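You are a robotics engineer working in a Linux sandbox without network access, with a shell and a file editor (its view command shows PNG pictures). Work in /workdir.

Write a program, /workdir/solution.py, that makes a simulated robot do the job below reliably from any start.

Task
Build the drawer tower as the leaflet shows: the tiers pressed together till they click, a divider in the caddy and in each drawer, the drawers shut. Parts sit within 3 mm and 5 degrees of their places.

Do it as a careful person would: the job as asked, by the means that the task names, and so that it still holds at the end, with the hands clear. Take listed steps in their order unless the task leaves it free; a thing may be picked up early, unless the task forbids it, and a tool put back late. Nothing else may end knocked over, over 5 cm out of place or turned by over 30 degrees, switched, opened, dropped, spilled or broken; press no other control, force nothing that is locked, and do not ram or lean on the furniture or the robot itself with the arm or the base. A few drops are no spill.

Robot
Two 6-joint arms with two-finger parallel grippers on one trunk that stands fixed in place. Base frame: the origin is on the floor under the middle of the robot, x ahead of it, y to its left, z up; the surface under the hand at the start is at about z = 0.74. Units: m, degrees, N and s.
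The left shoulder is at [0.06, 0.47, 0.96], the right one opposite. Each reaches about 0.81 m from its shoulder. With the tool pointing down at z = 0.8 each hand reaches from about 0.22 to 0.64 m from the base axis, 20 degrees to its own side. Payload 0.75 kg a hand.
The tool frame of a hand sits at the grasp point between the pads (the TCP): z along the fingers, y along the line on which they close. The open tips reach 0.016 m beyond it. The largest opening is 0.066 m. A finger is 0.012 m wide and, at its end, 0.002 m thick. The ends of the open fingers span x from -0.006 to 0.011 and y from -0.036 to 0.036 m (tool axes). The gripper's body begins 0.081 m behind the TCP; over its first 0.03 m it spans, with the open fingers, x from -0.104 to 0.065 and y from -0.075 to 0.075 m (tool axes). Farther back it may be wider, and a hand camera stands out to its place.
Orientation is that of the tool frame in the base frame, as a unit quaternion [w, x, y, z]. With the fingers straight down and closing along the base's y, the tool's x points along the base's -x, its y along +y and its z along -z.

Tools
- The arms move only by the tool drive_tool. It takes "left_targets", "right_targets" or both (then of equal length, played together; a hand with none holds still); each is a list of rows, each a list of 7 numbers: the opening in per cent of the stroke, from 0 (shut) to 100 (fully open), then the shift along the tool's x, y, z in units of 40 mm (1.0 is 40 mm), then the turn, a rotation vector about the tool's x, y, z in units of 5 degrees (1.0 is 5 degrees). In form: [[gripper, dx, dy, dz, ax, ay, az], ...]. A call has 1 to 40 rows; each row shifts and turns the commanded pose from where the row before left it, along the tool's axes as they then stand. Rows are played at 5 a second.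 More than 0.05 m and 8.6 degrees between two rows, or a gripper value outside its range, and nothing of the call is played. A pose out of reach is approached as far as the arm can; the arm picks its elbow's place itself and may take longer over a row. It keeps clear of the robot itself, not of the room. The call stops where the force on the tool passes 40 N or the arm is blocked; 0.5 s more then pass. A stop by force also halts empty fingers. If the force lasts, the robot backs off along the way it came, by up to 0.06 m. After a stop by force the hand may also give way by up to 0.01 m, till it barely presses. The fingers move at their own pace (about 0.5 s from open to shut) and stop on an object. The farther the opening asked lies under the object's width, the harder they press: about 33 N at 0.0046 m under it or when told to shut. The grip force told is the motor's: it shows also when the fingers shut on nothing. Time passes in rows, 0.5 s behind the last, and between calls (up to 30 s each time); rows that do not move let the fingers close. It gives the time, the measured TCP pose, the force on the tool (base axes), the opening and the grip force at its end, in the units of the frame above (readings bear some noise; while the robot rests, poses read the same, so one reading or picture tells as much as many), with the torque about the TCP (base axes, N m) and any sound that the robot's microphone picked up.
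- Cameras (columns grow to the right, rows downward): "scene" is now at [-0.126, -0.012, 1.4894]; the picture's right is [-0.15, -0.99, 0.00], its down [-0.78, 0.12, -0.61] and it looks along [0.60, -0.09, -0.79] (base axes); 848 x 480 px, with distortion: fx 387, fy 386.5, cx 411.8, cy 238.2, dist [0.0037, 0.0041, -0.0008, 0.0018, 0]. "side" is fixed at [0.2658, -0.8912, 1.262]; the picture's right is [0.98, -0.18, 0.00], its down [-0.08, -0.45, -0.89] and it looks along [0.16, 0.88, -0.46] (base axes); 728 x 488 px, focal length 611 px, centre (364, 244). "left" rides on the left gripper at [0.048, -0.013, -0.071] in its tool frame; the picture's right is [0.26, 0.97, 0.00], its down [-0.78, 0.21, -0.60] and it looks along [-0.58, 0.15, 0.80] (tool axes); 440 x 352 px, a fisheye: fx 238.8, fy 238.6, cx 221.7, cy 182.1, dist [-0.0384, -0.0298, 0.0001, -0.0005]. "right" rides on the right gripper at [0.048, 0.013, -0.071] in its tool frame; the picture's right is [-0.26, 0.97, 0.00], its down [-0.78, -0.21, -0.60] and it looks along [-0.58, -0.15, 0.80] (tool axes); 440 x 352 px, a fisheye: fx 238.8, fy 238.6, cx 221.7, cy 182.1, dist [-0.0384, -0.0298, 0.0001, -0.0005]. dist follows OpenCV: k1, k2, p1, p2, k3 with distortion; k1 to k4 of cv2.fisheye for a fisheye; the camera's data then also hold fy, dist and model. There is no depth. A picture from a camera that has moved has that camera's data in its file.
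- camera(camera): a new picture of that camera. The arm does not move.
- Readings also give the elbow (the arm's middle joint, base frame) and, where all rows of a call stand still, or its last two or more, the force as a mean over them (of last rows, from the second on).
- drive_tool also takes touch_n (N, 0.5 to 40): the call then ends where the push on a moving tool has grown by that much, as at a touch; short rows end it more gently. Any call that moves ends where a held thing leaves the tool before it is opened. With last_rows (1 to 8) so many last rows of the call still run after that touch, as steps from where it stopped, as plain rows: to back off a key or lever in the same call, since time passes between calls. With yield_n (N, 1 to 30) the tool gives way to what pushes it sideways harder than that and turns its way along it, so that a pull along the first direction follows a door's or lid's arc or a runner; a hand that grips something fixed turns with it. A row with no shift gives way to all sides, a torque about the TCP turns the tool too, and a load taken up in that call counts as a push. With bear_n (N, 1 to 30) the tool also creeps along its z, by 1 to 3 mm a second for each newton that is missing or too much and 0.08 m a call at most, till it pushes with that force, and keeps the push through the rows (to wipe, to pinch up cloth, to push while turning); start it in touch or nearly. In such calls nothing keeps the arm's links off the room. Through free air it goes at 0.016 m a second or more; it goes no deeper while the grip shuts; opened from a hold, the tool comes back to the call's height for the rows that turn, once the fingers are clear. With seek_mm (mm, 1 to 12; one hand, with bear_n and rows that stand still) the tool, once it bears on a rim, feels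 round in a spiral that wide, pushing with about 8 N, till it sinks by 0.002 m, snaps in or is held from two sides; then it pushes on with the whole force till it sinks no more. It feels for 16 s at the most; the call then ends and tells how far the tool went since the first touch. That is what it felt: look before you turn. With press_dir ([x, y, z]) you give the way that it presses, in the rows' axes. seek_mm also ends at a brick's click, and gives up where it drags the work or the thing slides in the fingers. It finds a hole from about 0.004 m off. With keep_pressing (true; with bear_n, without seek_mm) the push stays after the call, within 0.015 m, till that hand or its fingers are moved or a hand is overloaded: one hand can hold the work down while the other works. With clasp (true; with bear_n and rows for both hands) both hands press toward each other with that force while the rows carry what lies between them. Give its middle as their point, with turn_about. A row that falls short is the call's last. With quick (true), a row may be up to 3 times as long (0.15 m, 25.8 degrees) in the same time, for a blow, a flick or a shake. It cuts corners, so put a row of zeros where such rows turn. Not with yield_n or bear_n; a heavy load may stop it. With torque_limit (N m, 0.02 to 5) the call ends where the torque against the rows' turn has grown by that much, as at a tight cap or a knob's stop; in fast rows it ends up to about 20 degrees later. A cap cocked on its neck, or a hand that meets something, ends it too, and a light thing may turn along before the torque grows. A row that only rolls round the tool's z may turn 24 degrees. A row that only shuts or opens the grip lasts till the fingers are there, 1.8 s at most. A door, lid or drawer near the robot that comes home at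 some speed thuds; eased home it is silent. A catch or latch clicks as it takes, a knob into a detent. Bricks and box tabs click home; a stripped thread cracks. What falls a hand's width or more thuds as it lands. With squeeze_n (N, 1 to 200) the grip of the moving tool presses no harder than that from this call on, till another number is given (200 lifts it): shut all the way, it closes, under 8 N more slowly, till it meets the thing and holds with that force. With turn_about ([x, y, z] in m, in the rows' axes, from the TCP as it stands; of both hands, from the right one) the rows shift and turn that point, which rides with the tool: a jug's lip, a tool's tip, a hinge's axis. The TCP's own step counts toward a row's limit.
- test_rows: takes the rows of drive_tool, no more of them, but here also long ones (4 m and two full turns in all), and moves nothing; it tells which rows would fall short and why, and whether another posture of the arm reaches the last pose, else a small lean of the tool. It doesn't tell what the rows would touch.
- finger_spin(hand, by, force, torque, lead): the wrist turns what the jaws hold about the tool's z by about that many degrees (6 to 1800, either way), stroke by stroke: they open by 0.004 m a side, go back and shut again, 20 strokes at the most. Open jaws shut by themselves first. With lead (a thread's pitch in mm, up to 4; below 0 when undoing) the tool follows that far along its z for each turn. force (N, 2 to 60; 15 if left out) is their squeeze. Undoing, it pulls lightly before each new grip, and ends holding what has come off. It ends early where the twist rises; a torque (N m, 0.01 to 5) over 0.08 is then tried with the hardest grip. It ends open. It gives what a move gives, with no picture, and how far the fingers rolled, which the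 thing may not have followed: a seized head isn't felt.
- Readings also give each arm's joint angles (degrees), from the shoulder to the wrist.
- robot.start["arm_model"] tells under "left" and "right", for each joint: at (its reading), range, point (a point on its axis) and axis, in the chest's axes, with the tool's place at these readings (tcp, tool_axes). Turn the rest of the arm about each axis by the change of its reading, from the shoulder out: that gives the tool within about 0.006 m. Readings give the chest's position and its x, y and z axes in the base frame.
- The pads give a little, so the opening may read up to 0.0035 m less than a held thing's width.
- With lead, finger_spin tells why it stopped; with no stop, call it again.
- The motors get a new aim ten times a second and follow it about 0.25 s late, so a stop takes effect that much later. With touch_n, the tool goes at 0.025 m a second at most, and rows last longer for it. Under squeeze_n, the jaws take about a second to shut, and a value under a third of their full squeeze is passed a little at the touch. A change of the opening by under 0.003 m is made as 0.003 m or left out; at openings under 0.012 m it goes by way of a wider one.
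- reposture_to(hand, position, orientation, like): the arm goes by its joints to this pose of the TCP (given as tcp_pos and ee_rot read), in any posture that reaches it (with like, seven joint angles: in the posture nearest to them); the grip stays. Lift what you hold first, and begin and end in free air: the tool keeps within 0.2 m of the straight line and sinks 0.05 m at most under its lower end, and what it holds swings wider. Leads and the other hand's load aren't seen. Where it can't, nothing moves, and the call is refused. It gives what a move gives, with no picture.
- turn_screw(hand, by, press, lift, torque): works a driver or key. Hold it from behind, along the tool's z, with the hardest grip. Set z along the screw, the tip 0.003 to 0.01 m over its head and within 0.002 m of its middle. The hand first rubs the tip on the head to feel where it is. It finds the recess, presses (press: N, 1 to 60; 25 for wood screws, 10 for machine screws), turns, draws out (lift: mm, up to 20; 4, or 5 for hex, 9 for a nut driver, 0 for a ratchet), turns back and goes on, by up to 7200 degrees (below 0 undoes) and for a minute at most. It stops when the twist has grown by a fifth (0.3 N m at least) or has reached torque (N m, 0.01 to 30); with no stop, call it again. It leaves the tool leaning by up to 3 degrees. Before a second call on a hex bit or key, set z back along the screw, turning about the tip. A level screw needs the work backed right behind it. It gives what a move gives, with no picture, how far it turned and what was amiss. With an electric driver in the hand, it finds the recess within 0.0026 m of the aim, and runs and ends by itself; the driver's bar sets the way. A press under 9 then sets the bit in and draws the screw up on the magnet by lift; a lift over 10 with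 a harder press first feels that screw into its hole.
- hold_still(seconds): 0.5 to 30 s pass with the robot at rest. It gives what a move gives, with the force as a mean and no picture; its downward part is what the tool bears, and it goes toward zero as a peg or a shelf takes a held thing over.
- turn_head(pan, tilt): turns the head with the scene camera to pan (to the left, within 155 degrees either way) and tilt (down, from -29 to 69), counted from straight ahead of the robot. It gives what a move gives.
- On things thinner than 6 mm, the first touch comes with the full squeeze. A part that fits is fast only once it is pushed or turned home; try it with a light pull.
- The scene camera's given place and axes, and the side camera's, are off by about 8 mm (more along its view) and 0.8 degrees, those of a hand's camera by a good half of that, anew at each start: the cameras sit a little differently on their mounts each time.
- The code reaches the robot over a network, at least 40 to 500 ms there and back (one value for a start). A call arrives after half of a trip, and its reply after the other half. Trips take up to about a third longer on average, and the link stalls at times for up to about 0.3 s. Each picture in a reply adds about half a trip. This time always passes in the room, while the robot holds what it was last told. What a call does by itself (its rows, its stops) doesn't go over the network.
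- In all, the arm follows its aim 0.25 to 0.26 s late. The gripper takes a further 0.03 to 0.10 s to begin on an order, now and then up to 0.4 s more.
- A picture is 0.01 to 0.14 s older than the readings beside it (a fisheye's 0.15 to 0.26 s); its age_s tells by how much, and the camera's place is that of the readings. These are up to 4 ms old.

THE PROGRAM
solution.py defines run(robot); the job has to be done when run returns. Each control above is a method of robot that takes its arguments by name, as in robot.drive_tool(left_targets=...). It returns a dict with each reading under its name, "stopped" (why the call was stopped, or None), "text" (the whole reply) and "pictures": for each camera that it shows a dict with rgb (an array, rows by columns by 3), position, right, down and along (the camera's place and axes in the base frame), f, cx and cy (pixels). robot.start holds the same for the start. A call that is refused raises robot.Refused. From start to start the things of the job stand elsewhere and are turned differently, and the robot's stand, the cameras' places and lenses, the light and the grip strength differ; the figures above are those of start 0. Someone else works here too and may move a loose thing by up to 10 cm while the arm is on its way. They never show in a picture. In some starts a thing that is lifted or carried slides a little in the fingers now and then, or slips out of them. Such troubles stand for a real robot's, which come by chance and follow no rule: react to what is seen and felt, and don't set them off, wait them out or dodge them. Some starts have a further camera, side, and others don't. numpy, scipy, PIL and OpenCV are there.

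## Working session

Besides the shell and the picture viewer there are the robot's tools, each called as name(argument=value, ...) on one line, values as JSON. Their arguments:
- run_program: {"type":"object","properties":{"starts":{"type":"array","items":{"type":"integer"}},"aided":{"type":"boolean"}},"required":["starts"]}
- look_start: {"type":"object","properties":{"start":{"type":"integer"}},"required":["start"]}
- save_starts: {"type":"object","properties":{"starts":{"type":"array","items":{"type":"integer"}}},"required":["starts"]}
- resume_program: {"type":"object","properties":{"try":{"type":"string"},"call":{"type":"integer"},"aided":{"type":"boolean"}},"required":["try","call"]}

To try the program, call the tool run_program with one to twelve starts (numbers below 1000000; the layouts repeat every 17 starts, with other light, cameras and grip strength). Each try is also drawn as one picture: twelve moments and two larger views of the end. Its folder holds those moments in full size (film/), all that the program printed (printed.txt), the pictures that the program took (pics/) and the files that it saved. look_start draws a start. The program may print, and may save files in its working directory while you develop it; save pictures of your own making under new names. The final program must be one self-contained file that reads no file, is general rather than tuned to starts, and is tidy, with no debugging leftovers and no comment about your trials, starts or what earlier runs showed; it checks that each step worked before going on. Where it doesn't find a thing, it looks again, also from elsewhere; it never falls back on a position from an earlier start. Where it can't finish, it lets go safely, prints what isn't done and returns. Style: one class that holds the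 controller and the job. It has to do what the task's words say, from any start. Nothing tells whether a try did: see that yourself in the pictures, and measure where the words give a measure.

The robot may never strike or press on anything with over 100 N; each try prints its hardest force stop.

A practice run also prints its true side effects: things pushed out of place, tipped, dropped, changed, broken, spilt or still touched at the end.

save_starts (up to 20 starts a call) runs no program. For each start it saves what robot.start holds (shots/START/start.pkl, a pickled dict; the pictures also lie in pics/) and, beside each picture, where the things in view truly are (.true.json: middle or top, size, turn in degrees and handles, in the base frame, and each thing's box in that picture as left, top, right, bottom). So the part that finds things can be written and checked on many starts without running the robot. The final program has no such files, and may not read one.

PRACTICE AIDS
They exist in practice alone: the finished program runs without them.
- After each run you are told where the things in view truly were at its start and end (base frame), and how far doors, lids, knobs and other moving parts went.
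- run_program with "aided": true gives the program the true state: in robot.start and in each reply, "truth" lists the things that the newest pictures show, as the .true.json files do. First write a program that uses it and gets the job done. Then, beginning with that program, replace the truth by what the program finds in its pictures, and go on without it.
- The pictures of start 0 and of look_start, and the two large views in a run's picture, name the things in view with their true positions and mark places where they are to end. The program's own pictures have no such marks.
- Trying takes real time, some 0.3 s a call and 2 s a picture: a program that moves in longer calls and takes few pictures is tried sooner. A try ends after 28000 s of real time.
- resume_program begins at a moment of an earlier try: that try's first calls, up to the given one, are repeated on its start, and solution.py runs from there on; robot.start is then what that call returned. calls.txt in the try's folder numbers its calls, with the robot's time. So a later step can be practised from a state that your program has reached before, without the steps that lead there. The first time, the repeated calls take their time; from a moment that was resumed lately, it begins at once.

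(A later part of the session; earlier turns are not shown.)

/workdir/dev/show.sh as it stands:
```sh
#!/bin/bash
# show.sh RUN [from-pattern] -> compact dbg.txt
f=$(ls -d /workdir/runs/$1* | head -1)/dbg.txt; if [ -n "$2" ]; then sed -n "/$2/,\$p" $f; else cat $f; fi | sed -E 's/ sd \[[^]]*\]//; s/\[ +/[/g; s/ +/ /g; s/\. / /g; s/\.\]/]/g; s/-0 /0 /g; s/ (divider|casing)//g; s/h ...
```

run_program(starts=[68,69,71,73,75,77,79,81], aided=true)

```text
start 68: the program ran to its end; ended at 1041 s after 472 calls; force stops 0; side effects: none; picture: runs/035_start68/film.png
truly, at the start (base frame, m): small cream drawer middle [0.388, 0.112, 0.773], turned 83.0 degrees; low purple divider middle [0.501, 0.124, 0.767], turned -102.0 degrees; small cream drawer middle [0.435, 0.315, 0.773], turned 81.0 degrees; low purple divider middle [0.548, 0.114, 0.767], turned -102.0 degrees; small cream drawer middle [0.578, 0.276, 0.773], turned 172.0 degrees; low purple divider middle [0.595, 0.104, 0.767], turned -102.0 degrees; tall yellow divider middle [0.486, -0.19, 0.776], turned -102.0 degrees; pink casing middle [0.319, -0.362, 0.778], turned -40.0 degrees; teal casing middle [0.36, -0.165, 0.778], turned 60.0 degrees; white brush caddy middle [0.483, -0.411, 0.786], turned -19.0 degrees; grey work board middle [0.43, -0.02, 0.752], turned -102.0 degrees; white casing middle [0.474, -0.029, 0.778], turned -102.0 degrees
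truly, at the end (base frame, m): small cream drawer middle [0.388, 0.112, 0.773], turned 83.0 degrees; low purple divider middle [0.501, 0.124, 0.767], turned -102.0 degrees; small cream drawer middle [0.435, 0.315, 0.773], turned 81.0 degrees; low purple divider middle [0.548, 0.114, 0.767], turned -102.0 degrees; small cream drawer middle [0.578, 0.276, 0.773], turned 172.0 degrees; low purple divider middle [0.595, 0.104, 0.767], turned -102.0 degrees; tall yellow divider middle [0.486, -0.19, 0.776], turned -102.0 degrees; pink casing middle [0.32, -0.039, 0.825], turned 179.0 degrees; teal casing middle [0.32, -0.039, 0.871], turned 179.0 degrees; white brush caddy middle [0.32, -0.039, 0.926], turned 179.0 degrees; white casing middle [0.32, -0.039, 0.778], turned 179.0 degrees; grey work board middle [0.43, -0.02, 0.752], turned -102.0 degrees
215 Trouble: the teal casing sits on the rim of the pink casing.
436 Trouble: the caddy sits on the rim of the teal casing.

start 69: the program ran to its end; ended at 793 s after 424 calls; force stops 0; side effects: none; picture: runs/035_start69/film.png
truly, at the start (base frame, m): small cream drawer middle [0.367, 0.158, 0.773], turned 152.0 degrees; low purple divider middle [0.518, 0.12, 0.767], turned -100.0 degrees; small cream drawer middle [0.428, 0.347, 0.773], turned 65.0 degrees; low purple divider middle [0.565, 0.111, 0.767], turned -100.0 degrees; small cream drawer middle [0.592, 0.277, 0.773], turned 61.0 degrees; low purple divider middle [0.612, 0.103, 0.767], turned -100.0 degrees; tall yellow divider middle [0.512, -0.194, 0.776], turned -100.0 degrees; pink casing middle [0.318, -0.393, 0.776], turned -155.0 degrees; teal casing middle [0.338, -0.044, 0.778], turned -107.0 degrees; white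 brush caddy middle [0.513, -0.393, 0.786], turned 35.0 degrees; grey work board middle [0.451, -0.026, 0.752], turned -100.0 degrees; white casing middle [0.495, -0.034, 0.778], turned -100.0 degrees
truly, at the end (base frame, m): small cream drawer middle [0.367, 0.158, 0.773], turned 152.0 degrees; low purple divider middle [0.518, 0.12, 0.767], turned -100.0 degrees; small cream drawer middle [0.428, 0.347, 0.773], turned 65.0 degrees; low purple divider middle [0.565, 0.111, 0.767], turned -100.0 degrees; small cream drawer middle [0.592, 0.277, 0.773], turned 61.0 degrees; low purple divider middle [0.612, 0.103, 0.767], turned -100.0 degrees; tall yellow divider middle [0.512, -0.194, 0.776], turned -100.0 degrees; pink casing middle [0.343, -0.016, 0.825], turned 177.0 degrees; teal casing middle [0.343, -0.016, 0.871], turned 177.0 degrees; white brush caddy middle [0.343, -0.016, 0.926], turned 177.0 degrees; white casing middle [0.343, -0.016, 0.778], turned 177.0 degrees; grey work board middle [0.451, -0.026, 0.752], turned -100.0 degrees

start 71: the program ran to its end; ended at 1205 s after 542 calls; force stops 0; side effects: none; picture: runs/035_start71/film.png
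truly, at the start (base frame, m): small cream drawer middle [0.343, 0.215, 0.773], turned -84.0 degrees; low purple divider middle [0.467, 0.212, 0.767], turned -87.0 degrees; small cream drawer middle [0.293, 0.39, 0.773], turned 173.0 degrees; low purple divider middle [0.515, 0.215, 0.767], turned -87.0 degrees; small cream drawer middle [0.487, 0.414, 0.773], turned -14.0 degrees; low purple divider middle [0.562, 0.217, 0.767], turned -87.0 degrees; tall yellow divider middle [0.533, -0.095, 0.776], turned -87.0 degrees; pink casing middle [0.345, -0.244, 0.778], turned 99.0 degrees; teal casing middle [0.325, 0.047, 0.778], turned 161.0 degrees; white brush caddy middle [0.632, -0.264, 0.784], turned -169.0 degrees; grey work board middle [0.435, 0.055, 0.752], turned -87.0 degrees; white casing middle [0.48, 0.058, 0.778], turned -87.0 degrees
truly, at the end (base frame, m): small cream drawer middle [0.343, 0.215, 0.773], turned -84.0 degrees; low purple divider middle [0.467, 0.212, 0.767], turned -87.0 degrees; small cream drawer middle [0.293, 0.39, 0.773], turned 173.0 degrees; low purple divider middle [0.515, 0.215, 0.767], turned -87.0 degrees; small cream drawer middle [0.487, 0.414, 0.773], turned -14.0 degrees; low purple divider middle [0.562, 0.217, 0.767], turned -87.0 degrees; tall yellow divider middle [0.533, -0.095, 0.776], turned -87.0 degrees; pink casing middle [0.34, -0.029, 0.825], turned 179.0 degrees; teal casing middle [0.34, -0.029, 0.871], turned 179.0 degrees; white brush caddy middle [0.34, -0.029, 0.926], turned 179.0 degrees; white casing middle [0.34, -0.029, 0.778], turned 179.0 degrees; grey work board middle [0.435, 0.055, 0.752], turned -87.0 degrees
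187 Trouble: the pink casing sits on the rim of the white casing.
219 Trouble: the left camera finds no place to look from.
351 Trouble: the teal casing sits on the rim of the pink casing.

start 73: the program ran to its end; ended at 870 s after 446 calls; force stops 0; side effects: none; picture: runs/035_start73/film.png
truly, at the start (base frame, m): small cream drawer middle [0.374, 0.13, 0.773], turned -12.0 degrees; low purple divider middle [0.512, 0.231, 0.767], turned -98.0 degrees; small cream drawer middle [0.394, 0.407, 0.773], turned 129.0 degrees; low purple divider middle [0.559, 0.224, 0.767], turned -98.0 degrees; small cream drawer middle [0.574, 0.363, 0.773], turned -96.0 degrees; low purple divider middle [0.607, 0.218, 0.767], turned -98.0 degrees; tall yellow divider middle [0.52, -0.083, 0.776], turned -98.0 degrees; pink casing middle [0.313, -0.205, 0.778], turned 89.0 degrees; teal casing middle [0.33, -0.046, 0.778], turned -42.0 degrees; white brush caddy middle [0.533, -0.284, 0.786], turned -161.0 degrees; grey work board middle [0.452, 0.082, 0.752], turned -98.0 degrees; white casing middle [0.496, 0.076, 0.778], turned -98.0 degrees
truly, at the end (base frame, m): small cream drawer middle [0.374, 0.13, 0.773], turned -12.0 degrees; low purple divider middle [0.512, 0.231, 0.767], turned -98.0 degrees; small cream drawer middle [0.394, 0.407, 0.773], turned 129.0 degrees; low purple divider middle [0.559, 0.224, 0.767], turned -98.0 degrees; small cream drawer middle [0.574, 0.363, 0.773], turned -96.0 degrees; low purple divider middle [0.607, 0.218, 0.767], turned -98.0 degrees; tall yellow divider middle [0.52, -0.083, 0.776], turned -98.0 degrees; pink casing middle [0.327, -0.037, 0.825], turned -180.0 degrees; teal casing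 middle [0.327, -0.037, 0.871], turned -179.0 degrees; white brush caddy middle [0.327, -0.037, 0.926], turned -180.0 degrees; white casing middle [0.327, -0.037, 0.778], turned -180.0 degrees; grey work board middle [0.452, 0.082, 0.752], turned -98.0 degrees
293 Trouble: the teal casing sits on the rim of the pink casing.

start 75: the program ran to its end; ended at 1068 s after 507 calls; force stops 0; side effects: none; picture: runs/035_start75/film.png
truly, at the start (base frame, m): small cream drawer middle [0.344, 0.114, 0.773], turned -52.0 degrees; low purple divider middle [0.487, 0.178, 0.767], turned -89.0 degrees; small cream drawer middle [0.316, 0.382, 0.773], turned 15.0 degrees; low purple divider middle [0.535, 0.179, 0.767], turned -89.0 degrees; small cream drawer middle [0.518, 0.413, 0.77], turned -84.0 degrees; low purple divider middle [0.583, 0.18, 0.767], turned -89.0 degrees; tall yellow divider middle [0.543, -0.131, 0.776], turned -89.0 degrees; pink casing middle [0.399, -0.285, 0.778], turned -152.0 degrees; teal casing middle [0.415, -0.125, 0.778], turned 152.0 degrees; white brush caddy middle [0.591, -0.342, 0.786], turned 63.0 degrees; grey work board middle [0.45, 0.022, 0.752], turned -89.0 degrees; white casing middle [0.495, 0.023, 0.778], turned -89.0 degrees
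truly, at the end (base frame, m): small cream drawer middle [0.344, 0.114, 0.773], turned -52.0 degrees; low purple divider middle [0.487, 0.178, 0.767], turned -89.0 degrees; small cream drawer middle [0.316, 0.382, 0.773], turned 15.0 degrees; low purple divider middle [0.535, 0.179, 0.767], turned -89.0 degrees; small cream drawer middle [0.518, 0.413, 0.77], turned -84.0 degrees; low purple divider middle [0.583, 0.18, 0.767], turned -89.0 degrees; tall yellow divider middle [0.543, -0.131, 0.776], turned -89.0 degrees; pink casing middle [0.356, -0.045, 0.825], turned -171.0 degrees; teal casing middle [0.356, -0.045, 0.871], turned -171.0 degrees; white brush caddy middle [0.356, -0.045, 0.926], turned -171.0 degrees; white casing middle [0.356, -0.045, 0.778], turned -171.0 degrees; grey work board middle [0.45, 0.022, 0.752], turned -89.0 degrees
162 Trouble: the pink casing sits on the rim of the white casing.
183 Trouble: the white casing is not where it should be.

start 77: the program ran to its end; ended at 909 s after 440 calls; force stops 0; side effects: none; picture: runs/035_start77/film.png
truly, at the start (base frame, m): small cream drawer middle [0.451, 0.153, 0.773], turned 12.0 degrees; low purple divider middle [0.525, 0.178, 0.767], turned -89.0 degrees; small cream drawer middle [0.384, 0.406, 0.771], turned 117.0 degrees; low purple divider middle [0.573, 0.178, 0.767], turned -89.0 degrees; small cream drawer middle [0.568, 0.318, 0.773], turned -87.0 degrees; low purple divider middle [0.621, 0.179, 0.767], turned -89.0 degrees; tall yellow divider middle [0.58, -0.132, 0.776], turned -89.0 degrees; pink casing middle [0.483, -0.364, 0.776], turned -162.0 degrees; teal casing middle [0.417, -0.119, 0.778], turned -97.0 degrees; white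 brush caddy middle [0.659, -0.316, 0.786], turned 81.0 degrees; grey work board middle [0.488, 0.022, 0.752], turned -89.0 degrees; white casing middle [0.533, 0.023, 0.778], turned -89.0 degrees
truly, at the end (base frame, m): small cream drawer middle [0.451, 0.153, 0.773], turned 12.0 degrees; low purple divider middle [0.525, 0.178, 0.767], turned -89.0 degrees; small cream drawer middle [0.384, 0.407, 0.771], turned 117.0 degrees; low purple divider middle [0.573, 0.178, 0.767], turned -89.0 degrees; small cream drawer middle [0.568, 0.318, 0.773], turned -87.0 degrees; low purple divider middle [0.621, 0.179, 0.767], turned -89.0 degrees; tall yellow divider middle [0.58, -0.132, 0.776], turned -89.0 degrees; pink casing middle [0.389, -0.019, 0.825], turned 179.0 degrees; teal casing middle [0.389, -0.019, 0.871], turned 179.0 degrees; white brush caddy middle [0.389, -0.018, 0.926], turned 179.0 degrees; white casing middle [0.389, -0.019, 0.778], turned 179.0 degrees; grey work board middle [0.488, 0.022, 0.752], turned -89.0 degrees
16 Trouble: the right camera finds no place to look from.

start 79: the program ran to its end; ended at 1158 s after 483 calls; force stops 0; side effects: none; picture: runs/035_start79/film.png
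truly, at the start (base frame, m): small cream drawer middle [0.415, 0.148, 0.773], turned 171.0 degrees; low purple divider middle [0.564, 0.112, 0.767], turned -102.0 degrees; small cream drawer middle [0.484, 0.336, 0.773], turned -157.0 degrees; low purple divider middle [0.611, 0.102, 0.767], turned -102.0 degrees; small cream drawer middle [0.616, 0.248, 0.773], turned -14.0 degrees; low purple divider middle [0.658, 0.092, 0.767], turned -102.0 degrees; tall yellow divider middle [0.549, -0.202, 0.776], turned -102.0 degrees; pink casing middle [0.385, -0.339, 0.778], turned 108.0 degrees; teal casing middle [0.396, -0.095, 0.778], turned 159.0 degrees; white brush caddy middle [0.543, -0.415, 0.786], turned -103.0 degrees; grey work board middle [0.493, -0.032, 0.752], turned -102.0 degrees; white casing middle [0.537, -0.041, 0.778], turned -102.0 degrees
truly, at the end (base frame, m): small cream drawer middle [0.415, 0.148, 0.773], turned 171.0 degrees; low purple divider middle [0.564, 0.112, 0.767], turned -102.0 degrees; small cream drawer middle [0.484, 0.336, 0.773], turned -157.0 degrees; low purple divider middle [0.611, 0.102, 0.767], turned -102.0 degrees; small cream drawer middle [0.616, 0.248, 0.773], turned -14.0 degrees; low purple divider middle [0.658, 0.092, 0.767], turned -102.0 degrees; tall yellow divider middle [0.549, -0.202, 0.776], turned -102.0 degrees; pink casing middle [0.395, -0.015, 0.825], turned 180.0 degrees; teal casing middle [0.395, -0.015, 0.871], turned 180.0 degrees; white brush caddy middle [0.395, -0.015, 0.926], turned 180.0 degrees; white casing middle [0.395, -0.015, 0.778], turned 180.0 degrees; grey work board middle [0.493, -0.032, 0.752], turned -102.0 degrees
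367 Trouble: the caddy sits on the rim of the teal casing.

start 81: the program ran to its end; ended at 493 s after 276 calls; force stops 0; side effects: none; picture: runs/035_start81/film.png
truly, at the start (base frame, m): small cream drawer middle [0.368, 0.151, 0.773], turned 58.0 degrees; low purple divider middle [0.5, 0.137, 0.767], turned -99.0 degrees; small cream drawer middle [0.393, 0.303, 0.773], turned 106.0 degrees; low purple divider middle [0.548, 0.13, 0.767], turned -99.0 degrees; small cream drawer middle [0.573, 0.29, 0.773], turned 37.0 degrees; low purple divider middle [0.595, 0.122, 0.767], turned -99.0 degrees; tall yellow divider middle [0.501, -0.177, 0.776], turned -99.0 degrees; pink casing middle [0.298, -0.359, 0.778], turned 86.0 degrees; teal casing middle [0.371, -0.197, 0.778], turned -23.0 degrees; white brush caddy middle [0.536, -0.397, 0.786], turned 22.0 degrees; grey work board middle [0.437, -0.01, 0.752], turned -99.0 degrees; white casing middle [0.481, -0.017, 0.778], turned -99.0 degrees
truly, at the end (base frame, m): small cream drawer middle [0.368, 0.151, 0.773], turned 58.0 degrees; low purple divider middle [0.5, 0.137, 0.767], turned -99.0 degrees; small cream drawer middle [0.393, 0.303, 0.773], turned 106.0 degrees; low purple divider middle [0.548, 0.13, 0.767], turned -99.0 degrees; small cream drawer middle [0.573, 0.29, 0.773], turned 37.0 degrees; low purple divider middle [0.595, 0.122, 0.767], turned -99.0 degrees; tall yellow divider middle [0.501, -0.177, 0.776], turned -99.0 degrees; pink casing middle [0.34, -0.006, 0.826], turned 180.0 degrees; teal casing middle [0.371, -0.197, 0.778], turned -23.0 degrees; white brush caddy middle [0.536, -0.397, 0.786], turned 22.0 degrees
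o place to look from.
194 Trouble: the right camera finds no place to look from.
196 Trouble: the right camera finds no place to look from.
198 Trouble: the right camera finds no place to look from.
200 Trouble: the right camera finds no place to look from.
202 Trouble: the right camera finds no place to look from.
204 Trouble: the right camera finds no place to look from.
206 Trouble: the right camera finds no place to look from.
208 Trouble: the right camera finds no place to look from.
210 Trouble: the right camera finds no place to look from.
212 Trouble: the right camera finds no place to look from.
214 Trouble: the right camera finds no place to look from.
216 Trouble: the right camera finds no place to look from.
218 Trouble: the right camera finds no place to look from.
220 Trouble: the right camera finds no place to look from.
222 Trouble: the right camera finds no place to look from.
224 Trouble: the right camera finds no place to look from.
226 Trouble: the right camera finds no place to look from.
228 Trouble: the right camera finds no place to look from.
230 Trouble: the right camera finds no place to look from.
232 Trouble: the right camera finds no place to look from.
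234 Trouble: the right camera finds no place to look from.
236 Trouble: the right camera finds no place to look from.
238 Trouble: the right camera finds no place to look from.
240 Trouble: the right camera finds no place to look from.
242 Trouble: the right camera finds no place to look from.
244 Trouble: the right camera finds no place to look from.
246 Trouble: the right camera finds no place to look from.
248 Trouble: the right camera finds no place to look from.
250 Trouble: the right camera finds no place to look from.
252 Trouble: the right camera finds no place to look from.
254 Trouble: the right camera finds no place to look from.
256 Trouble: the right camera finds no place to look from.
258 Trouble: the right camera finds no place to look from.
260 Trouble: the right camera finds no place to look from.
262 Trouble: the right camera finds no place to look from.
264 Trouble: the right camera finds no place to look from.
266 Trouble: the right camera finds no place to look from.
268 Trouble: the right camera finds no place to look from.
270 Trouble: the right camera finds no place to look from.
272 Trouble: the right camera finds no place to look from.
274 Trouble: the right camera finds no place to look from.
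276 Trouble: the right camera finds no place to look from.
```

```bash
cd /workdir; python dev/sweep.py $(cd runs; ls -d 035_*) | sed -E 's/\[ +/[/g; s/ +/ /g'
```

```text
68 pink off [-0.3 0.2 1.4] x [-3.4 -3.9 -4.6 1. -0.5] y [-6.1 -6.6 1.8 0.4] z [11.3 8. 7.1 5.6] [0. 0. 48.] y0 t0
68 pink off [-0.4 0.8 -0.4] x [-3. -4.6 -5.9 -0.4 -0.2] y [-5.2 -6.7 1.5 2. ] z [10.3 6.2 5.1 3.8] [0. 0. 48.] y0 t0
68 pink off [0.8 0.8 -0.3] x [-5. -4.9 -6.6 0. -1.4] y [-5.5 -6.6 1.1 -0.6] z [12.9 7.8 6.7 5.2] [0. 0. 48.] y0 t0
68 teal RIM off [0.6 1.6 0.5] x [-3.9 -4.1 -4.7 2. -2.4] y [-5.5 -5.4 3.2 2.1] z [11.3 6.4 5.6 7.7] [-1. -2. 50.] y358 t4
68 teal off [-1.4 -0.5 1.3] x [-4.2 -3.3 -5.9 2.9 0.5] y [-5.3 -5.7 2.5 0.2] z [9. 6.1 6.7 4. ] [0. 0. 47.] y0 t0
68 teal off [-0.9 -1.1 1.6] x [-4. -4.1 -2.8 2.2 0.1] y [-6.4 -6.5 1. 0.1] z [10.9 6.6 4.9 4.1] [0. 0. 47.] y0 t0
68 teal off [-0.2 -1.2 1.6] x [-3.6 -4.1 -3.2 1.7 -0.1] y [-5.5 -6.5 1.9 0.6] z [12.1 6. 5.1 4. ] [0. 0. 47.] y0 t0
68 cadd off [0.2 1.1 0.2] x [-3.9 -3.3 -6.1 1.1 -1.4] y [-4.8 -5.6 1.9 -0.8] z [11.5 7.8 6.7 5.8] [0. 0. 55.] y0 t0
68 cadd off [-0.4 0.4 -0.2] x [-2.6 -3.7 -5.9 1.1 -1.2] y [-4. -6.3 1.1 -1.2] z [11.1 6.7 5.8 4.8] [0. 0. 55.] y0 t0
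68 cadd RIM off [-0.1 1.9 1.6] x [-3. -3.1 -7.3 1.9 -2.4] y [-4.6 -6.6 3. -1.1] z [9.1 8.5 8. 9.1] [-1. -2. 59.] y0 t4
68 cadd off [0.9 1.7 -0.7] x [-2.9 -3.6 -5.4 0.4 -1.8] y [-4.6 -6.8 2.9 -0.3] z [11.7 6.4 4.7 4.4] [0. 0. 55.] y0 t0
69 pink off [-0.1 0.6 0.2] x [-3.4 -3.1 -2.9 2.4 0.3] y [-4.9 -5.6 3.4 1.7] z [10.5 5.6 5.1 3.3] [-0. 1. 48.] y0 t0
69 pink off [-0.4 2.3 -1. ] x [-3.4 -4.4 -5.6 -0.9 -0.5] y [-5.7 -5.6 3.4 1. ] z [8.8 7.3 6.1 4. ] [0. 0. 48.] y0 t0
69 pink off [0.3 2.2 -0.7] x [-3.8 -4. -2.8 0.9 0.1] y [-5.1 -5.6 2. 0.3] z [10.9 6.7 5.8 4.1] [0. 0. 48.] y0 t0
69 teal off [0.3 1.6 1. ] x [-2.1 -2.8 -5.4 1.9 0.6] y [-4.9 -5.6 0.5 0.1] z [12. 7.9 7.1 5.5] [0. 0. 47.] y-1 t0
69 teal off [-0.3 2. 1. ] x [-4.8 -4.3 -5.4 0.3 -0.7] y [-5.3 -4.9 0.7 0.1] z [11.4 8.5 7.8 5.8] [0. 0. 47.] y0 t0
69 teal off [0.5 1.7 0.7] x [-3.4 -3.5 -5. 0.4 -0.3] y [-3.9 -5.3 0.5 0.4] z [12.7 7.4 7.2 5.2] [0. 0. 47.] y1 t0
69 cadd off [0.4 0.3 1.2] x [-3.8 -4. -4. 2. 0. ] y [-5. -5. 3.1 1.9] z [11.6 5.1 4.3 3. ] [0.1 -1. 55. ] y0 t0
69 cadd off [0.4 0.6 0.2] x [-3.8 -3.4 -4.9 0.4 -1.1] y [-4.9 -6.2 2.6 0.5] z [11.2 7.2 6.3 4.6] [0. 0. 55.] y0 t0
69 cadd off [0.2 -0.5 0.4] x [-5. -4.8 -3.8 2.5 0.4] y [-5.2 -6.4 3.4 0.6] z [8.4 6.1 4.9 3.3] [0. 0. 55.] y0 t0
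71 pink off [-1.2 0.5 1.2] x [-4.5 -3.5 -5.5 -0.3 -1.8] y [-5.9 -5.2 2.9 2. ] z [10.2 8.1 7.3 5.5] [-0. 1. 48.] y0 t0
71 pink off [0.1 -0.1 0.1] x [-4. -4. -3.9 2.6 0.5] y [-5.2 -6.9 1.7 1.4] z [11.7 6.9 5.7 4.3] [0. 0. 48.] y0 t0
71 pink RIM off [-0.3 2.9 5.3] x [-1.6 -1.5 -3.6 -0.8 -0.4] y [-4.8 -6.9 -1.5 1.3] z [9.9 9.1 7.3 3.6] [0. -1. 51.] y-1 t15
71 pink off [-0.1 1.1 -0.4] x [-3. -4.1 -4.9 1.1 -0.4] y [-5.8 -5.6 3.6 2.5] z [11.9 6.6 5. -0.1] [0. 0. 48.] y0 t0
71 teal off [2.2 1. 0.1] x [-4.7 -3.8 -4.1 1.5 0.4] y [-4. -4.6 2.8 1.5] z [8.6 5.1 4.2 2.3] [0. 0. 47.] y0 t0
71 teal RIM off [0.3 1. 8.8] x [-4. -2.9 -3.9 -0.3 0.2] y [-6.1 -7.2 -2.5 0.7] z [10.2 9.3 8.6 3.1] [-1. -0. 50.] y-1 t12
71 teal off [0.7 2.3 1.2] x [-4.3 -3.4 -2.9 2.5 0.2] y [-5. -7.3 1.7 0.2] z [10.6 8.2 7.4 5.3] [0. 0. 47.] y0 t0
71 teal off [0.4 0.4 1. ] x [-2.9 -3.9 -5.8 2.5 0. ] y [-5.4 -7. 1.7 0.4] z [9.3 7.4 6. 4.6] [0. 0. 47.] y0 t0
71 cadd off [1.4 1.5 -1.9] x [-3.3 -4.1 -3. 1.4 0.3] y [-6.4 -5.2 2.5 1.2] z [10.7 4.2 4.6 0.4] [0. 0. 55.] y-1 t0
71 cadd off [0.3 0.6 0.6] x [-3.5 -3.4 -6. 2.1 -0.6] y [-4.8 -5.7 2.9 1.4] z [11.9 5.3 4.9 3.2] [0. 0. 55.] y0 t0
71 cadd off [0.6 0.7 -0. ] x [-3.8 -4.3 -3.4 2.3 -1.4] y [-5.9 -5.1 3.8 0.8] z [11.6 5.4 5. 2.5] [0. 0. 55.] y0 t0
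73 pink off [-0.3 0.4 0.2] x [-3.8 -4.4 -4.9 -0.1 -0.4] y [-4.7 -5. 1.7 1.2] z [10.4 6.5 4.7 -1. ] [0. 0. 48.] y0 t0
73 pink off [0.1 1.9 -0.5] x [-4.6 -4.3 -4.6 0.2 -1. ] y [-4.6 -4.4 3.5 1.4] z [8.3 5.5 4.3 2.5] [0. 0. 48.] y0 t0
73 pink off [0.4 1.9 -0.1] x [-2.8 -4.2 -6.6 1.1 0.3] y [-5. -5.1 2.2 1.2] z [11.2 6.2 5.6 3.6] [0. 0. 48.] y0 t0
73 teal off [0.1 2.1 1.2] x [-3.4 -3.6 -5.8 -0.5 -1.7] y [-5.4 -5.3 1. -0.3] z [10.2 8.4 7.6 5.4] [0. 0. 47.] y0 t0
73 teal off [-0.7 2.3 -0.1] x [-2.8 -3.7 -6. 1.2 -0.6] y [-5.9 -5.2 3.6 1.4] z [8.6 6.1 5.6 3.3] [0. 0. 47.] y0 t0
73 teal RIM off [-0.3 1.7 0.7] x [-3.6 -4. -8.5 -0. -1.2] y [-5.4 -4.5 3.6 0.2] z [11.5 6. 5.7 6.1] [-2. -2. 51.] y359 t4
73 teal off [-0.7 1.5 -0.4] x [-3.9 -4.1 -6.1 0.3 -0.9] y [-5.7 -5.2 3.5 1.4] z [11.6 6.4 5.4 3.4] [0. 0. 47.] y0 t0
73 cadd off [-1.6 0.6 -0.1] x [-3.3 -3.7 -3.9 0.3 -0.6] y [-6.3 -5.6 2.1 1.1] z [10.1 4.1 4.8 -0.6] [-0. -1. 55.] y0 t0
73 cadd off [-0.6 1.8 0.1] x [-3.7 -4.4 -5.4 1.3 -0.6] y [-5.5 -5.4 3.4 0.7] z [10.2 5.8 5.7 3.1] [0. 0. 55.] y0 t0
73 cadd off [-1.1 0.5 0.3] x [-3. -3.5 -5.1 1.2 -1.5] y [-4.1 -6.9 3.1 0.1] z [9.2 5.6 5.1 3.2] [0. 0. 55.] y-1 t0
75 pink off [1.6 0.1 -0.6] x [-3.2 -4.7 -5.4 1.8 0.3] y [-5.8 -6.3 2.6 2.6] z [10.2 7.1 4.2 3.2] [0. 0. 48.] y0 t0
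75 pink RIM off [0.4 4.1 2.4] x [-3.2 -4.8 -8.4 1.7 -1.1] y [-6.8 -7.5 0.8 -1.8] z [10.9 8.9 8.9 9.1] [-0.8 -4.9 52. ] y1 t4
75 pink off [0.5 0.9 -0.8] x [-3.8 -4.4 -4.1 1.1 0.3] y [-5.3 -5.1 0.4 0.9] z [11.1 7.2 6.4 4.6] [-0.2 -1. 48. ] y0 t0
75 pink off [2.7 2.5 -2.3] x [-4.4 -4.8 -4.4 2.3 0.4] y [-5.8 -5.6 1.5 0.2] z [11.7 4.9 4.4 2.5] [0. 0. 48.] y0 t0
75 teal off [1.6 -1. -1.1] x [-3.8 -3.8 -2.9 1.8 0.1] y [-5.9 -6.5 1.3 0.4] z [10.5 4.5 6.8 6.4] [0. 0. 47.] y0 t0
75 teal off [1.9 1.4 -1.7] x [-4.6 -4.4 -4.2 2.4 0.6] y [-5.1 -5.2 2.2 1.1] z [8.8 6.5 4.6 1.4] [-1.2 -0.8 47. ] y0 t0
75 teal off [1.5 0.4 -1.2] x [-3.5 -3.9 -5.1 2.4 1.2] y [-5.4 -5. 2.3 0.9] z [11. 5.1 4. 2.5] [0. 0. 47.] y0 t0
75 cadd off [-0.3 1.3 -1.4] x [-3.8 -3.5 -3.7 2.8 1. ] y [-5.5 -3.9 2.9 0.7] z [9.6 7.3 4. 1.8] [0. 0. 55.] y0 t0
75 cadd off [-0. 1.8 -2.9] x [-4.5 -4.9 -3.3 1.4 -0.7] y [-5.4 -4.9 4. 0.7] z [9.9 5.2 5.1 0.5] [0. 0. 55.] y0 t0
75 cadd off [0.1 -0.2 -1.8] x [-4.4 -4.2 -3.8 2.5 -0.3] y [-5.6 -4.6 2.6 0.7] z [9.3 4.5 4.3 2.1] [0. 0. 55.] y0 t0
77 pink off [0.1 -0.1 1. ] x [-2.8 -4.4 -4.1 1.4 0.5] y [-5.2 -4.8 2.6 1.2] z [9.6 6.4 5.1 4. ] [0. 0. 48.] y0 t0
77 pink off [-0.8 1.9 -0.4] x [-4.6 -5. -5.3 0.3 0.5] y [-5.6 -5.8 0.5 -0.5] z [9.6 7.8 6.7 5.1] [0. 0. 48.] y0 t0
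77 pink off [-0.3 1.1 -0.1] x [-3.7 -4. -4.2 1.3 0.6] y [-6.1 -6.5 1.3 0.8] z [10.6 6.8 5.7 4.6] [0. 0. 48.] y0 t0
77 teal off [0.1 -1.8 0.2] x [-3.4 -3.9 -3.4 1.6 0.5] y [-4.7 -5.7 -0.2 -0.4] z [12.5 5. 4.5 3.7] [-1. -0. 47.] y0 t0
77 teal off [0.9 1.7 -0. ] x [-4.2 -2.6 -4.2 0.6 -0.9] y [-5.3 -5.9 2.1 0.7] z [10.2 7. 5.4 4.4] [0. 0. 47.] y-360 t0
77 teal off [-0.6 -1.6 0.2] x [-3.7 -4.1 -4.4 1.6 1.3] y [-5.5 -5.2 1.2 0.9] z [12. 5.2 4.3 3.4] [0. 0. 47.] y0 t0
77 cadd off [-0.3 0.9 -0.5] x [-3.7 -3.5 -4.3 0.8 -1.1] y [-5.3 -5.2 1.8 -0.6] z [10.9 5.5 4.2 3.5] [0. 0. 55.] y0 t0
77 cadd off [-0.3 0.5 -0.5] x [-3.2 -3.8 -4.1 0.2 -2.3] y [-5.8 -7.3 1.4 0.1] z [12.1 6.2 5.1 3.7] [0. 0. 55.] y1 t0
77 cadd off [1. 1.1 -0.7] x [-3.4 -3.4 -5.2 -0.5 -1.7] y [-5.1 -6.6 2.1 0. ] z [10.5 6. 5. 3.8] [0. -1. 55.] y0 t0
79 pink off [0.6 1.4 -0.1] x [-2.9 -3.6 -5. 1.1 0.2] y [-6.5 -7.2 1.7 0.9] z [11.4 7.4 6.5 4.7] [0. 0. 48.] y0 t0
79 pink off [0.6 2.3 -1.4] x [-2.8 -3.4 -3.8 1.6 0.9] y [-4.8 -5.1 1.4 1.8] z [11. 5.6 5.1 2.7] [0. 0. 48.] y0 t0
79 pink off [0.1 1.7 -1.6] x [-5. -3.6 -4.4 2. -0.5] y [-6.7 -3.7 4.1 1.4] z [10.8 4.3 3.3 1.2] [0. 0. 48.] y0 t0
79 teal off [-0.2 0.9 1.2] x [-4.7 -3.8 -3.6 1.5 -1.6] y [-5.3 -5.6 4.1 1.7] z [8.6 7.8 6.7 4.4] [1. -0. 47.] y0 t0
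79 teal off [0.3 0.8 1. ] x [-3.8 -4.5 -6.9 0.7 -0.9] y [-4.3 -5.2 0.8 0.1] z [8.7 7.7 6.7 4.7] [0. 0. 47.] y0 t0
79 teal off [0.2 2.3 -0.3] x [-4.7 -3.5 -6.7 0.4 -1.5] y [-4.1 -6.6 3. 1.7] z [10.3 6.5 6.3 3.5] [0. -1. 47.] y0 t0
79 cadd RIM off [0. 2.1 -0.7] x [-4.4 -3. -3. -0.1 -0.4] y [-5.8 -5.1 2.8 -0.1] z [9.7 4.3 5.4 5.6] [-0. -2. 59.] y360 t4
79 cadd off [-0.6 0.3 -0.4] x [-3.6 -3.9 -6.9 2.4 -1.3] y [-4.7 -7.7 2.4 -0.3] z [10. 7.3 6.3 4.3] [0. 0. 55.] y0 t0
79 cadd off [0. -0.1 0.1] x [-3.7 -3.5 -4.8 0.9 -1.5] y [-5. -4.9 1.4 -1.2] z [10.7 5.9 4.8 3.3] [0. 0. 55.] y0 t0
79 cadd off [0.1 0.4 -0. ] x [-2.5 -2.7 -5.7 0.7 -1.2] y [-5.1 -6.4 0.9 0.1] z [9.6 7.6 5.7 3.7] [0. 0. 55.] y0 t0
81 pink off [-0.5 1. 0.5] x [-2.9 -4.9 -5.5 1.1 0.4] y [-5.4 -8.2 2.4 2.8] z [12.2 6.1 5. 3.9] [0. 0. 48.] y0 t0
81 pink off [-0.1 1.9 -0.6] x [-4.8 -3.8 -4.8 0.6 0.6] y [-6.1 -6.2 2. 1.7] z [9.9 7.3 5.8 4.3] [0. 0. 48.] y0 t0
```

```bash
cd /workdir; grep -n -m3 Trouble runs/035_start81/dbg.txt; W=150 dev/show.sh 035_start81 | grep -m1 -B12 -A8 Trouble; echo; W=150 dev/show.sh 035_start77 | grep -m1 -B6 -A4 Trouble; echo;  W=150 dev/show.sh 035_start71 | grep -m1 -B10 -A4 'no place'; echo; W=150 dev/show.sh 035_start75 | grep -m1 -B14 -A4 'not where'
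```

```text
109:Trouble: the right camera finds no place to look from.
119:Trouble: the right camera finds no place to look from.
129:Trouble: the right camera finds no place to look from.
- c127 release ['pink', 'white']
 c130 p38 f119 left pink: ok 0.75/104 s1 [2.1 3.6 0 0.2 0.1 -0.5] T [2.1 -1.5 -0.6] -0.3 0.2/0
== stack ['pink', 'white']: call 130 t 274.6
 c133 p39 f120 scene white: ok 0.43/6 s0 [0.3 0.2 0 0 0 0 ] 
 c133 p39 f121 scene caddy: ok 0.71/49 s0 [0 0.1 0.1 0 0 0 ] T [2.5 0.1 3.4] 0.5 0.3/0
 c133 p39 f122 scene pink: ok 0.75/38 s0 [-0.1 0.1 -0.2 0 -0.2 0 ] T [2.1 -1.6 -0.7] -0.3 0.2/0
 c133 p39 f123 scene drawer 1: ok 0.66/41 s0 [0.1 -0.2 -0.3 0 0 0.1] T [-0.3 -1.7 -0.3] 0.6 0.1/0
 c133 p39 f124 scene drawer 2: ok 0.63/37 s0 [-0.1 0 0.1 0 0 -0.1] T [0.2 -0.6 -0.2] -0.9 0.1/0
 c133 p39 f125 scene teal: ok 0.58/49 s0 [0 0 0 0 0 0] T [2.3 -1 0.4] 0.3 0.1/0
 c133 p39 f126 scene drawer 3: ok 0.59/46 s0 [0.1 -0.1 -0.1 0 0 0 ] T [-0.1 -1.3 -0.2] -0.2 0.1/0
- c133 find ['white']
- c134 inspect ['white']
Trouble: the right camera finds no place to look from.
== get_clear: call 134 t 286.9
 c135 p41 f131 scene caddy: ok 0.71/49 s0 [0 0.1 0.1 0 0 0 ] T [2.6 0.1 3.6] 0.6 0.3/0
 c135 p41 f132 scene pink: ok 0.64/52 s4 [-0.7 0 -0.3 0 0 0 ] T [2.7 -1.6 -0.7] -0.3 0.2/0
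 c135 p41 f133 scene drawer 1: ok 0.66/41 s0 [0.1 -0.2 -0.3 0 0 0 ] T [-0.3 -1.3 -0.4] 0.6 0.2/0
 c135 p41 f134 scene drawer 2: ok 0.63/37 s0 [-0.1 0 0.1 0 0 -0.1] T [0.5 -0.2 -0.2] -0.9 0.2/0
 c135 p41 f135 scene teal: ok 0.57/49 s0 [0 0 0 0 0 -0] T [2.6 -1.1 0.3] 0.3 0.2/0
 c135 p41 f136 scene drawer 3: ok 0.59/46 s0 [0.1 -0.1 -0.1 0 0 0 ] T [0 -1.1 -0.4] -0.1 0.2/0
- c135 find ['white']

 lead pink 0.04 flipped
 c12 p8 f38 right pink: ok 0.69/116 0.70/117 s1 [2.1 -1 -2.9 -0.3 -0.3 0.2] T [0.9 -4.6 -3.6] -0.8 8.9/10
 lead pink 0.11 
 c14 p9 f42 right pink: ok 0.72/136 0.72/136 s3 [-1.5 -4.2 3.7 0 0.5 0 ] T [4.8 -3.2 -4.5] -0.3 9.2/10
- c14 inspect ['caddy']
 c16 p10 f46 right caddy: NO 0.23/90 0.24/97 s0 [0 0 0 0 0 0] T [201.8 -3.1 -14.5] -34.0 2.6/0
Trouble: the right camera finds no place to look from.
== get_clear: call 16 t 53.8
- c20 inspect ['pink']
 lead pink 0.14 
 c22 p14 f50 right pink: ok 0.73/130 s1 [0.1 -1.6 0.9 -0.2 -0.1 0.1] T [3.8 -2.9 -4.2] -0.3 9.3/10

 c203 p53 f151 right pink: ok 0.77/114 s155 [-1.3 -1.4 0.4 -0.3 0.8 -0.1] T [2.6 -0.1 1.7] 1.7 8.8/15
 lead white 0.03 flipped
 c203 p53 f154 right white: ok 0.69/45 0.70/44 s6 [-0.7 1.2 2.2 0.4 0.3 0.2] T [2.8 2.1 1.4] 0.6 0.2/0
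 c205 p54 f156 right pink: ok 0.77/125 s126 [-0.3 1.4 0.3 -0.1 0.5 -0.2] T [3.2 0.2 1.4] 1.6 9.3/15
 lead white 0.02 flipped
 c205 p54 f159 right white: ok 0.65/63 0.66/62 s3 [2.1 0.7 -0.9 0 -0.1 0 ] T [3.9 2.2 1.4] -179.4 0.2/0
- c205 stack ['pink', 'white']
- c205 pick ['pink']
 c207 p55 f161 right pink: ok 0.68/121 0.80/130 s94 [-0.2 -0.4 -2.4 -0.3 2.1 0.1] T [-0.6 -0.3 0.2] 1.3 10.5/15
 c209 p56 f163 right pink: ok 0.78/189 s37 [-2.4 -0.5 1 -1 1.9 -0.4] T [-2.6 -2.9 -0.7] 0.7 11.5/15
Trouble: the left camera finds no place to look from.
== get_clear: call 219 t 519.2
 c221 p57 f164 scene drawer 1: ok 0.72/60 s0 [-0.1 -0.1 -0.1 0 0 0 ] T [1.9 2.5 1.1] 0.4 0.1/0
 c221 p57 f165 scene drawer 2: ok 0.66/47 s1 [0 0.1 -0.1 0 0.1 0 ] T [3.7 2.5 0.9] 1.4 0.4/0
 c221 p57 f166 scene caddy: ok 0.70/49 s0 [0.3 -0.1 0.2 0 0 0 ] T [2.4 2.8 5.6] 0.2 12.9/14

 c165 p42 f127 scene drawer 2: ok 0.69/37 s0 [0 0 -0.1 0 0 0 ] T [-4.1 2.7 -0.4] -0.0 0.2/0
 c165 p42 f128 scene drawer 3: ok 0.68/36 s0 [-0.1 0.1 -0.2 0 0 0 ] T [-1.8 3.7 -3.5] 0.3 11.4/12
 c165 p42 f129 scene teal: ok 0.54/39 s0 [0.1 0.1 0.1 0 0 0 ] T [-1.8 3 -0.9] 0.1 0.0/0
 c165 p42 f130 scene caddy: ok 0.68/30 s0 [0 0.2 0.2 -0.1 0 0 ] T [-2.3 3.5 -2 ] 0.6 0.4/0
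- c165 find ['white']
- c166 inspect ['white']
 c168 p44 f135 right pink: ok 0.70/113 0.70/112 s1 [1.4 -2.2 0.3 -0.1 -0.1 0.1] T [-3.5 0.2 -1.6] -0.2 3.6/4
 lead white 0.18 
 c168 p44 f139 right white: ok 0.80/39 s5 [14 -25.6 -1.1 0.1 0 -1 ] T [-21.1 29.2 0 ] -0.3 0.1/0
- c168 stack ['pink', 'white']
- c168 pick ['pink']
 c170 p45 f140 right pink: ok 0.82/106 s1 [0.5 -0.4 -0.2 -0.1 0 0.2] T [-3.9 0.2 -0.8] -0.2 3.7/4
 c172 p46 f141 right pink: ok 0.88/122 s0 [-0.1 0 0.3 0 0.1 0.1] T [-3.9 0.2 -0.8] -0.2 3.8/4
 c183 p47 f142 left white: NO 0.40/99 0.41/96 s0 [0 0 0 0 0 0] T [-21.1 30.2 -0.1] 0.8 0.1/0
Trouble: the white is not where it should be.
== get_clear: call 183 t 391.7
 c185 p48 f144 scene drawer 1: ok 0.72/44 s0 [0.3 0.2 -0.5 0.1 0 0.1] T [-2.3 4 -4.5] 1.1 0.7/0
 c185 p48 f145 scene drawer 2: ok 0.70/36 s0 [0 0 -0.1 0 0 0 ] T [-4.2 2.6 -0.5] -0.1 0.2/0
 c185 p48 f146 scene drawer 3: ok 0.68/36 s0 [-0.1 0.1 -0.2 0 0 0 ] T [-1.8 3.7 -3.4] 0.3 11.4/12
```

```bash
cd /workdir; W=150 dev/show.sh 035_start71 | grep -B22 'sits on' | grep -v scene
```

```text
- c148 stack ['pink', 'white']
- c148 pick ['pink']
 c150 p40 f115 right pink: ok 0.81/115 s0 [0.4 0.3 -0.2 0.1 -0.1 0.3] T [3.6 1.7 0.8] 0.6 0.2/0
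 c152 p41 f116 right pink: ok 0.81/145 s0 [-0.3 -0.1 0.6 0 0.1 -0.1] T [3.6 1.7 0.8] 0.6 0.2/0
 c162 p42 f117 left white: ok 0.78/98 s0 [1 -0.7 -0.6 -0.1 -0.1 0.1] T [4.9 2.9 1.3] -0.0 0.1/0
 c168 p43 f118 left pink: ok 0.69/113 0.69/113 s5 [0.7 -1.1 -11.7 0.1 -0.2 0 ] T [4.9 0 6.6] 0.2 4.1/4
> c168 rel [-2.9 -4.3 82.3 -2.5 3.2 0.3] off [0.1 2.8 5.3]
- c168 align ['pink', 'white']
 c171 p44 f120 left pink: ok 0.75/111 s3 [0.4 0.3 -1.4 0 -0.3 0.1] T [5.3 -0.8 6.8] 0.3 3.7/4
> c171 rel [-3.8 -6.6 76.5 -3.1 1.9 0.4] off [-0.2 3.7 5.5]
- c171 align ['pink', 'white']
 c174 p45 f121 left pink: ok 0.73/98 s1 [-0.1 0 0.1 0 0 0.1] T [5.3 0 6.6] 0.0 3.8/4
> c174 rel [-3.9 -5.4 69.3 -3.2 1.9 0.1] off [-0.3 2.9 5.3]
- c184 release ['pink', 'white']
 c187 p46 f122 left pink: ok 0.54/113 0.55/113 s21 [-2.3 1 9 -5.3 4.9 0.6] T [1.7 -0.6 1.5] 2.5 7.1/15
Trouble: the pink sits on the rim of the white.
--
== stack ['teal', 'pink']: call 308 t 714.3
- c311 stack ['teal', 'pink']
- c311 pick ['teal']
 c313 p76 f215 right teal: ok 0.87/116 s5 [1.4 -0.5 -0.6 0.5 -0.3 0.2] T [3.8 1.8 0.2] 0.3 0.4/0
 c315 p77 f216 right teal: ok 0.77/157 s2 [-0.5 0.3 0.6 0.1 0 -0.2] T [3.8 1.9 0.3] 0.3 0.3/0
 c325 p78 f217 left white: ok 0.67/128 0.67/128 s1 [0.1 -1.1 -0.4 -0.2 0.1 0.2] T [5 3.1 1.4] 0.5 0.1/0
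 c331 p79 f219 left teal: ok 0.66/122 0.66/121 s5 [1.7 -3.6 -8.9 -0.2 -1.7 0.5] T [4.4 2.6 7.6] 0.0 3.2/3
> c331 rel [-0.1 -6.7 83.3 -2.8 1.2 0.6] off [0.5 0.4 7.3]
- c331 align ['teal', 'pink']
 c334 p80 f221 left teal: ok 0.64/130 0.60/128 s2 [-0.5 -0.6 0.2 0 0.3 0.1] T [4.1 2.8 8.5] 0.6 3.9/4
> c334 rel [-4.2 -5.9 77.2 -2.8 2.5 0.2] off [0.8 0.2 8.2]
- c334 align ['teal', 'pink']
 c338 p81 f223 left teal: ok 0.64/127 0.65/127 s1 [0.2 -0.2 0.5 0 0.1 0 ] T [4.6 2 9.1] 0.4 4.3/4
> c338 rel [-3.8 -6.2 68.8 -3.3 2.7 0 ] off [0.3 1 8.8]
- c348 release ['teal', 'pink']
 c351 p82 f225 left teal: ok 0.49/123 0.56/124 s24 [-1 4.9 6 -6.1 6.5 -1.3] T [0.2 -0.8 0.1] 0.9 8.8/12
Trouble: the teal sits on the rim of the pink.
```

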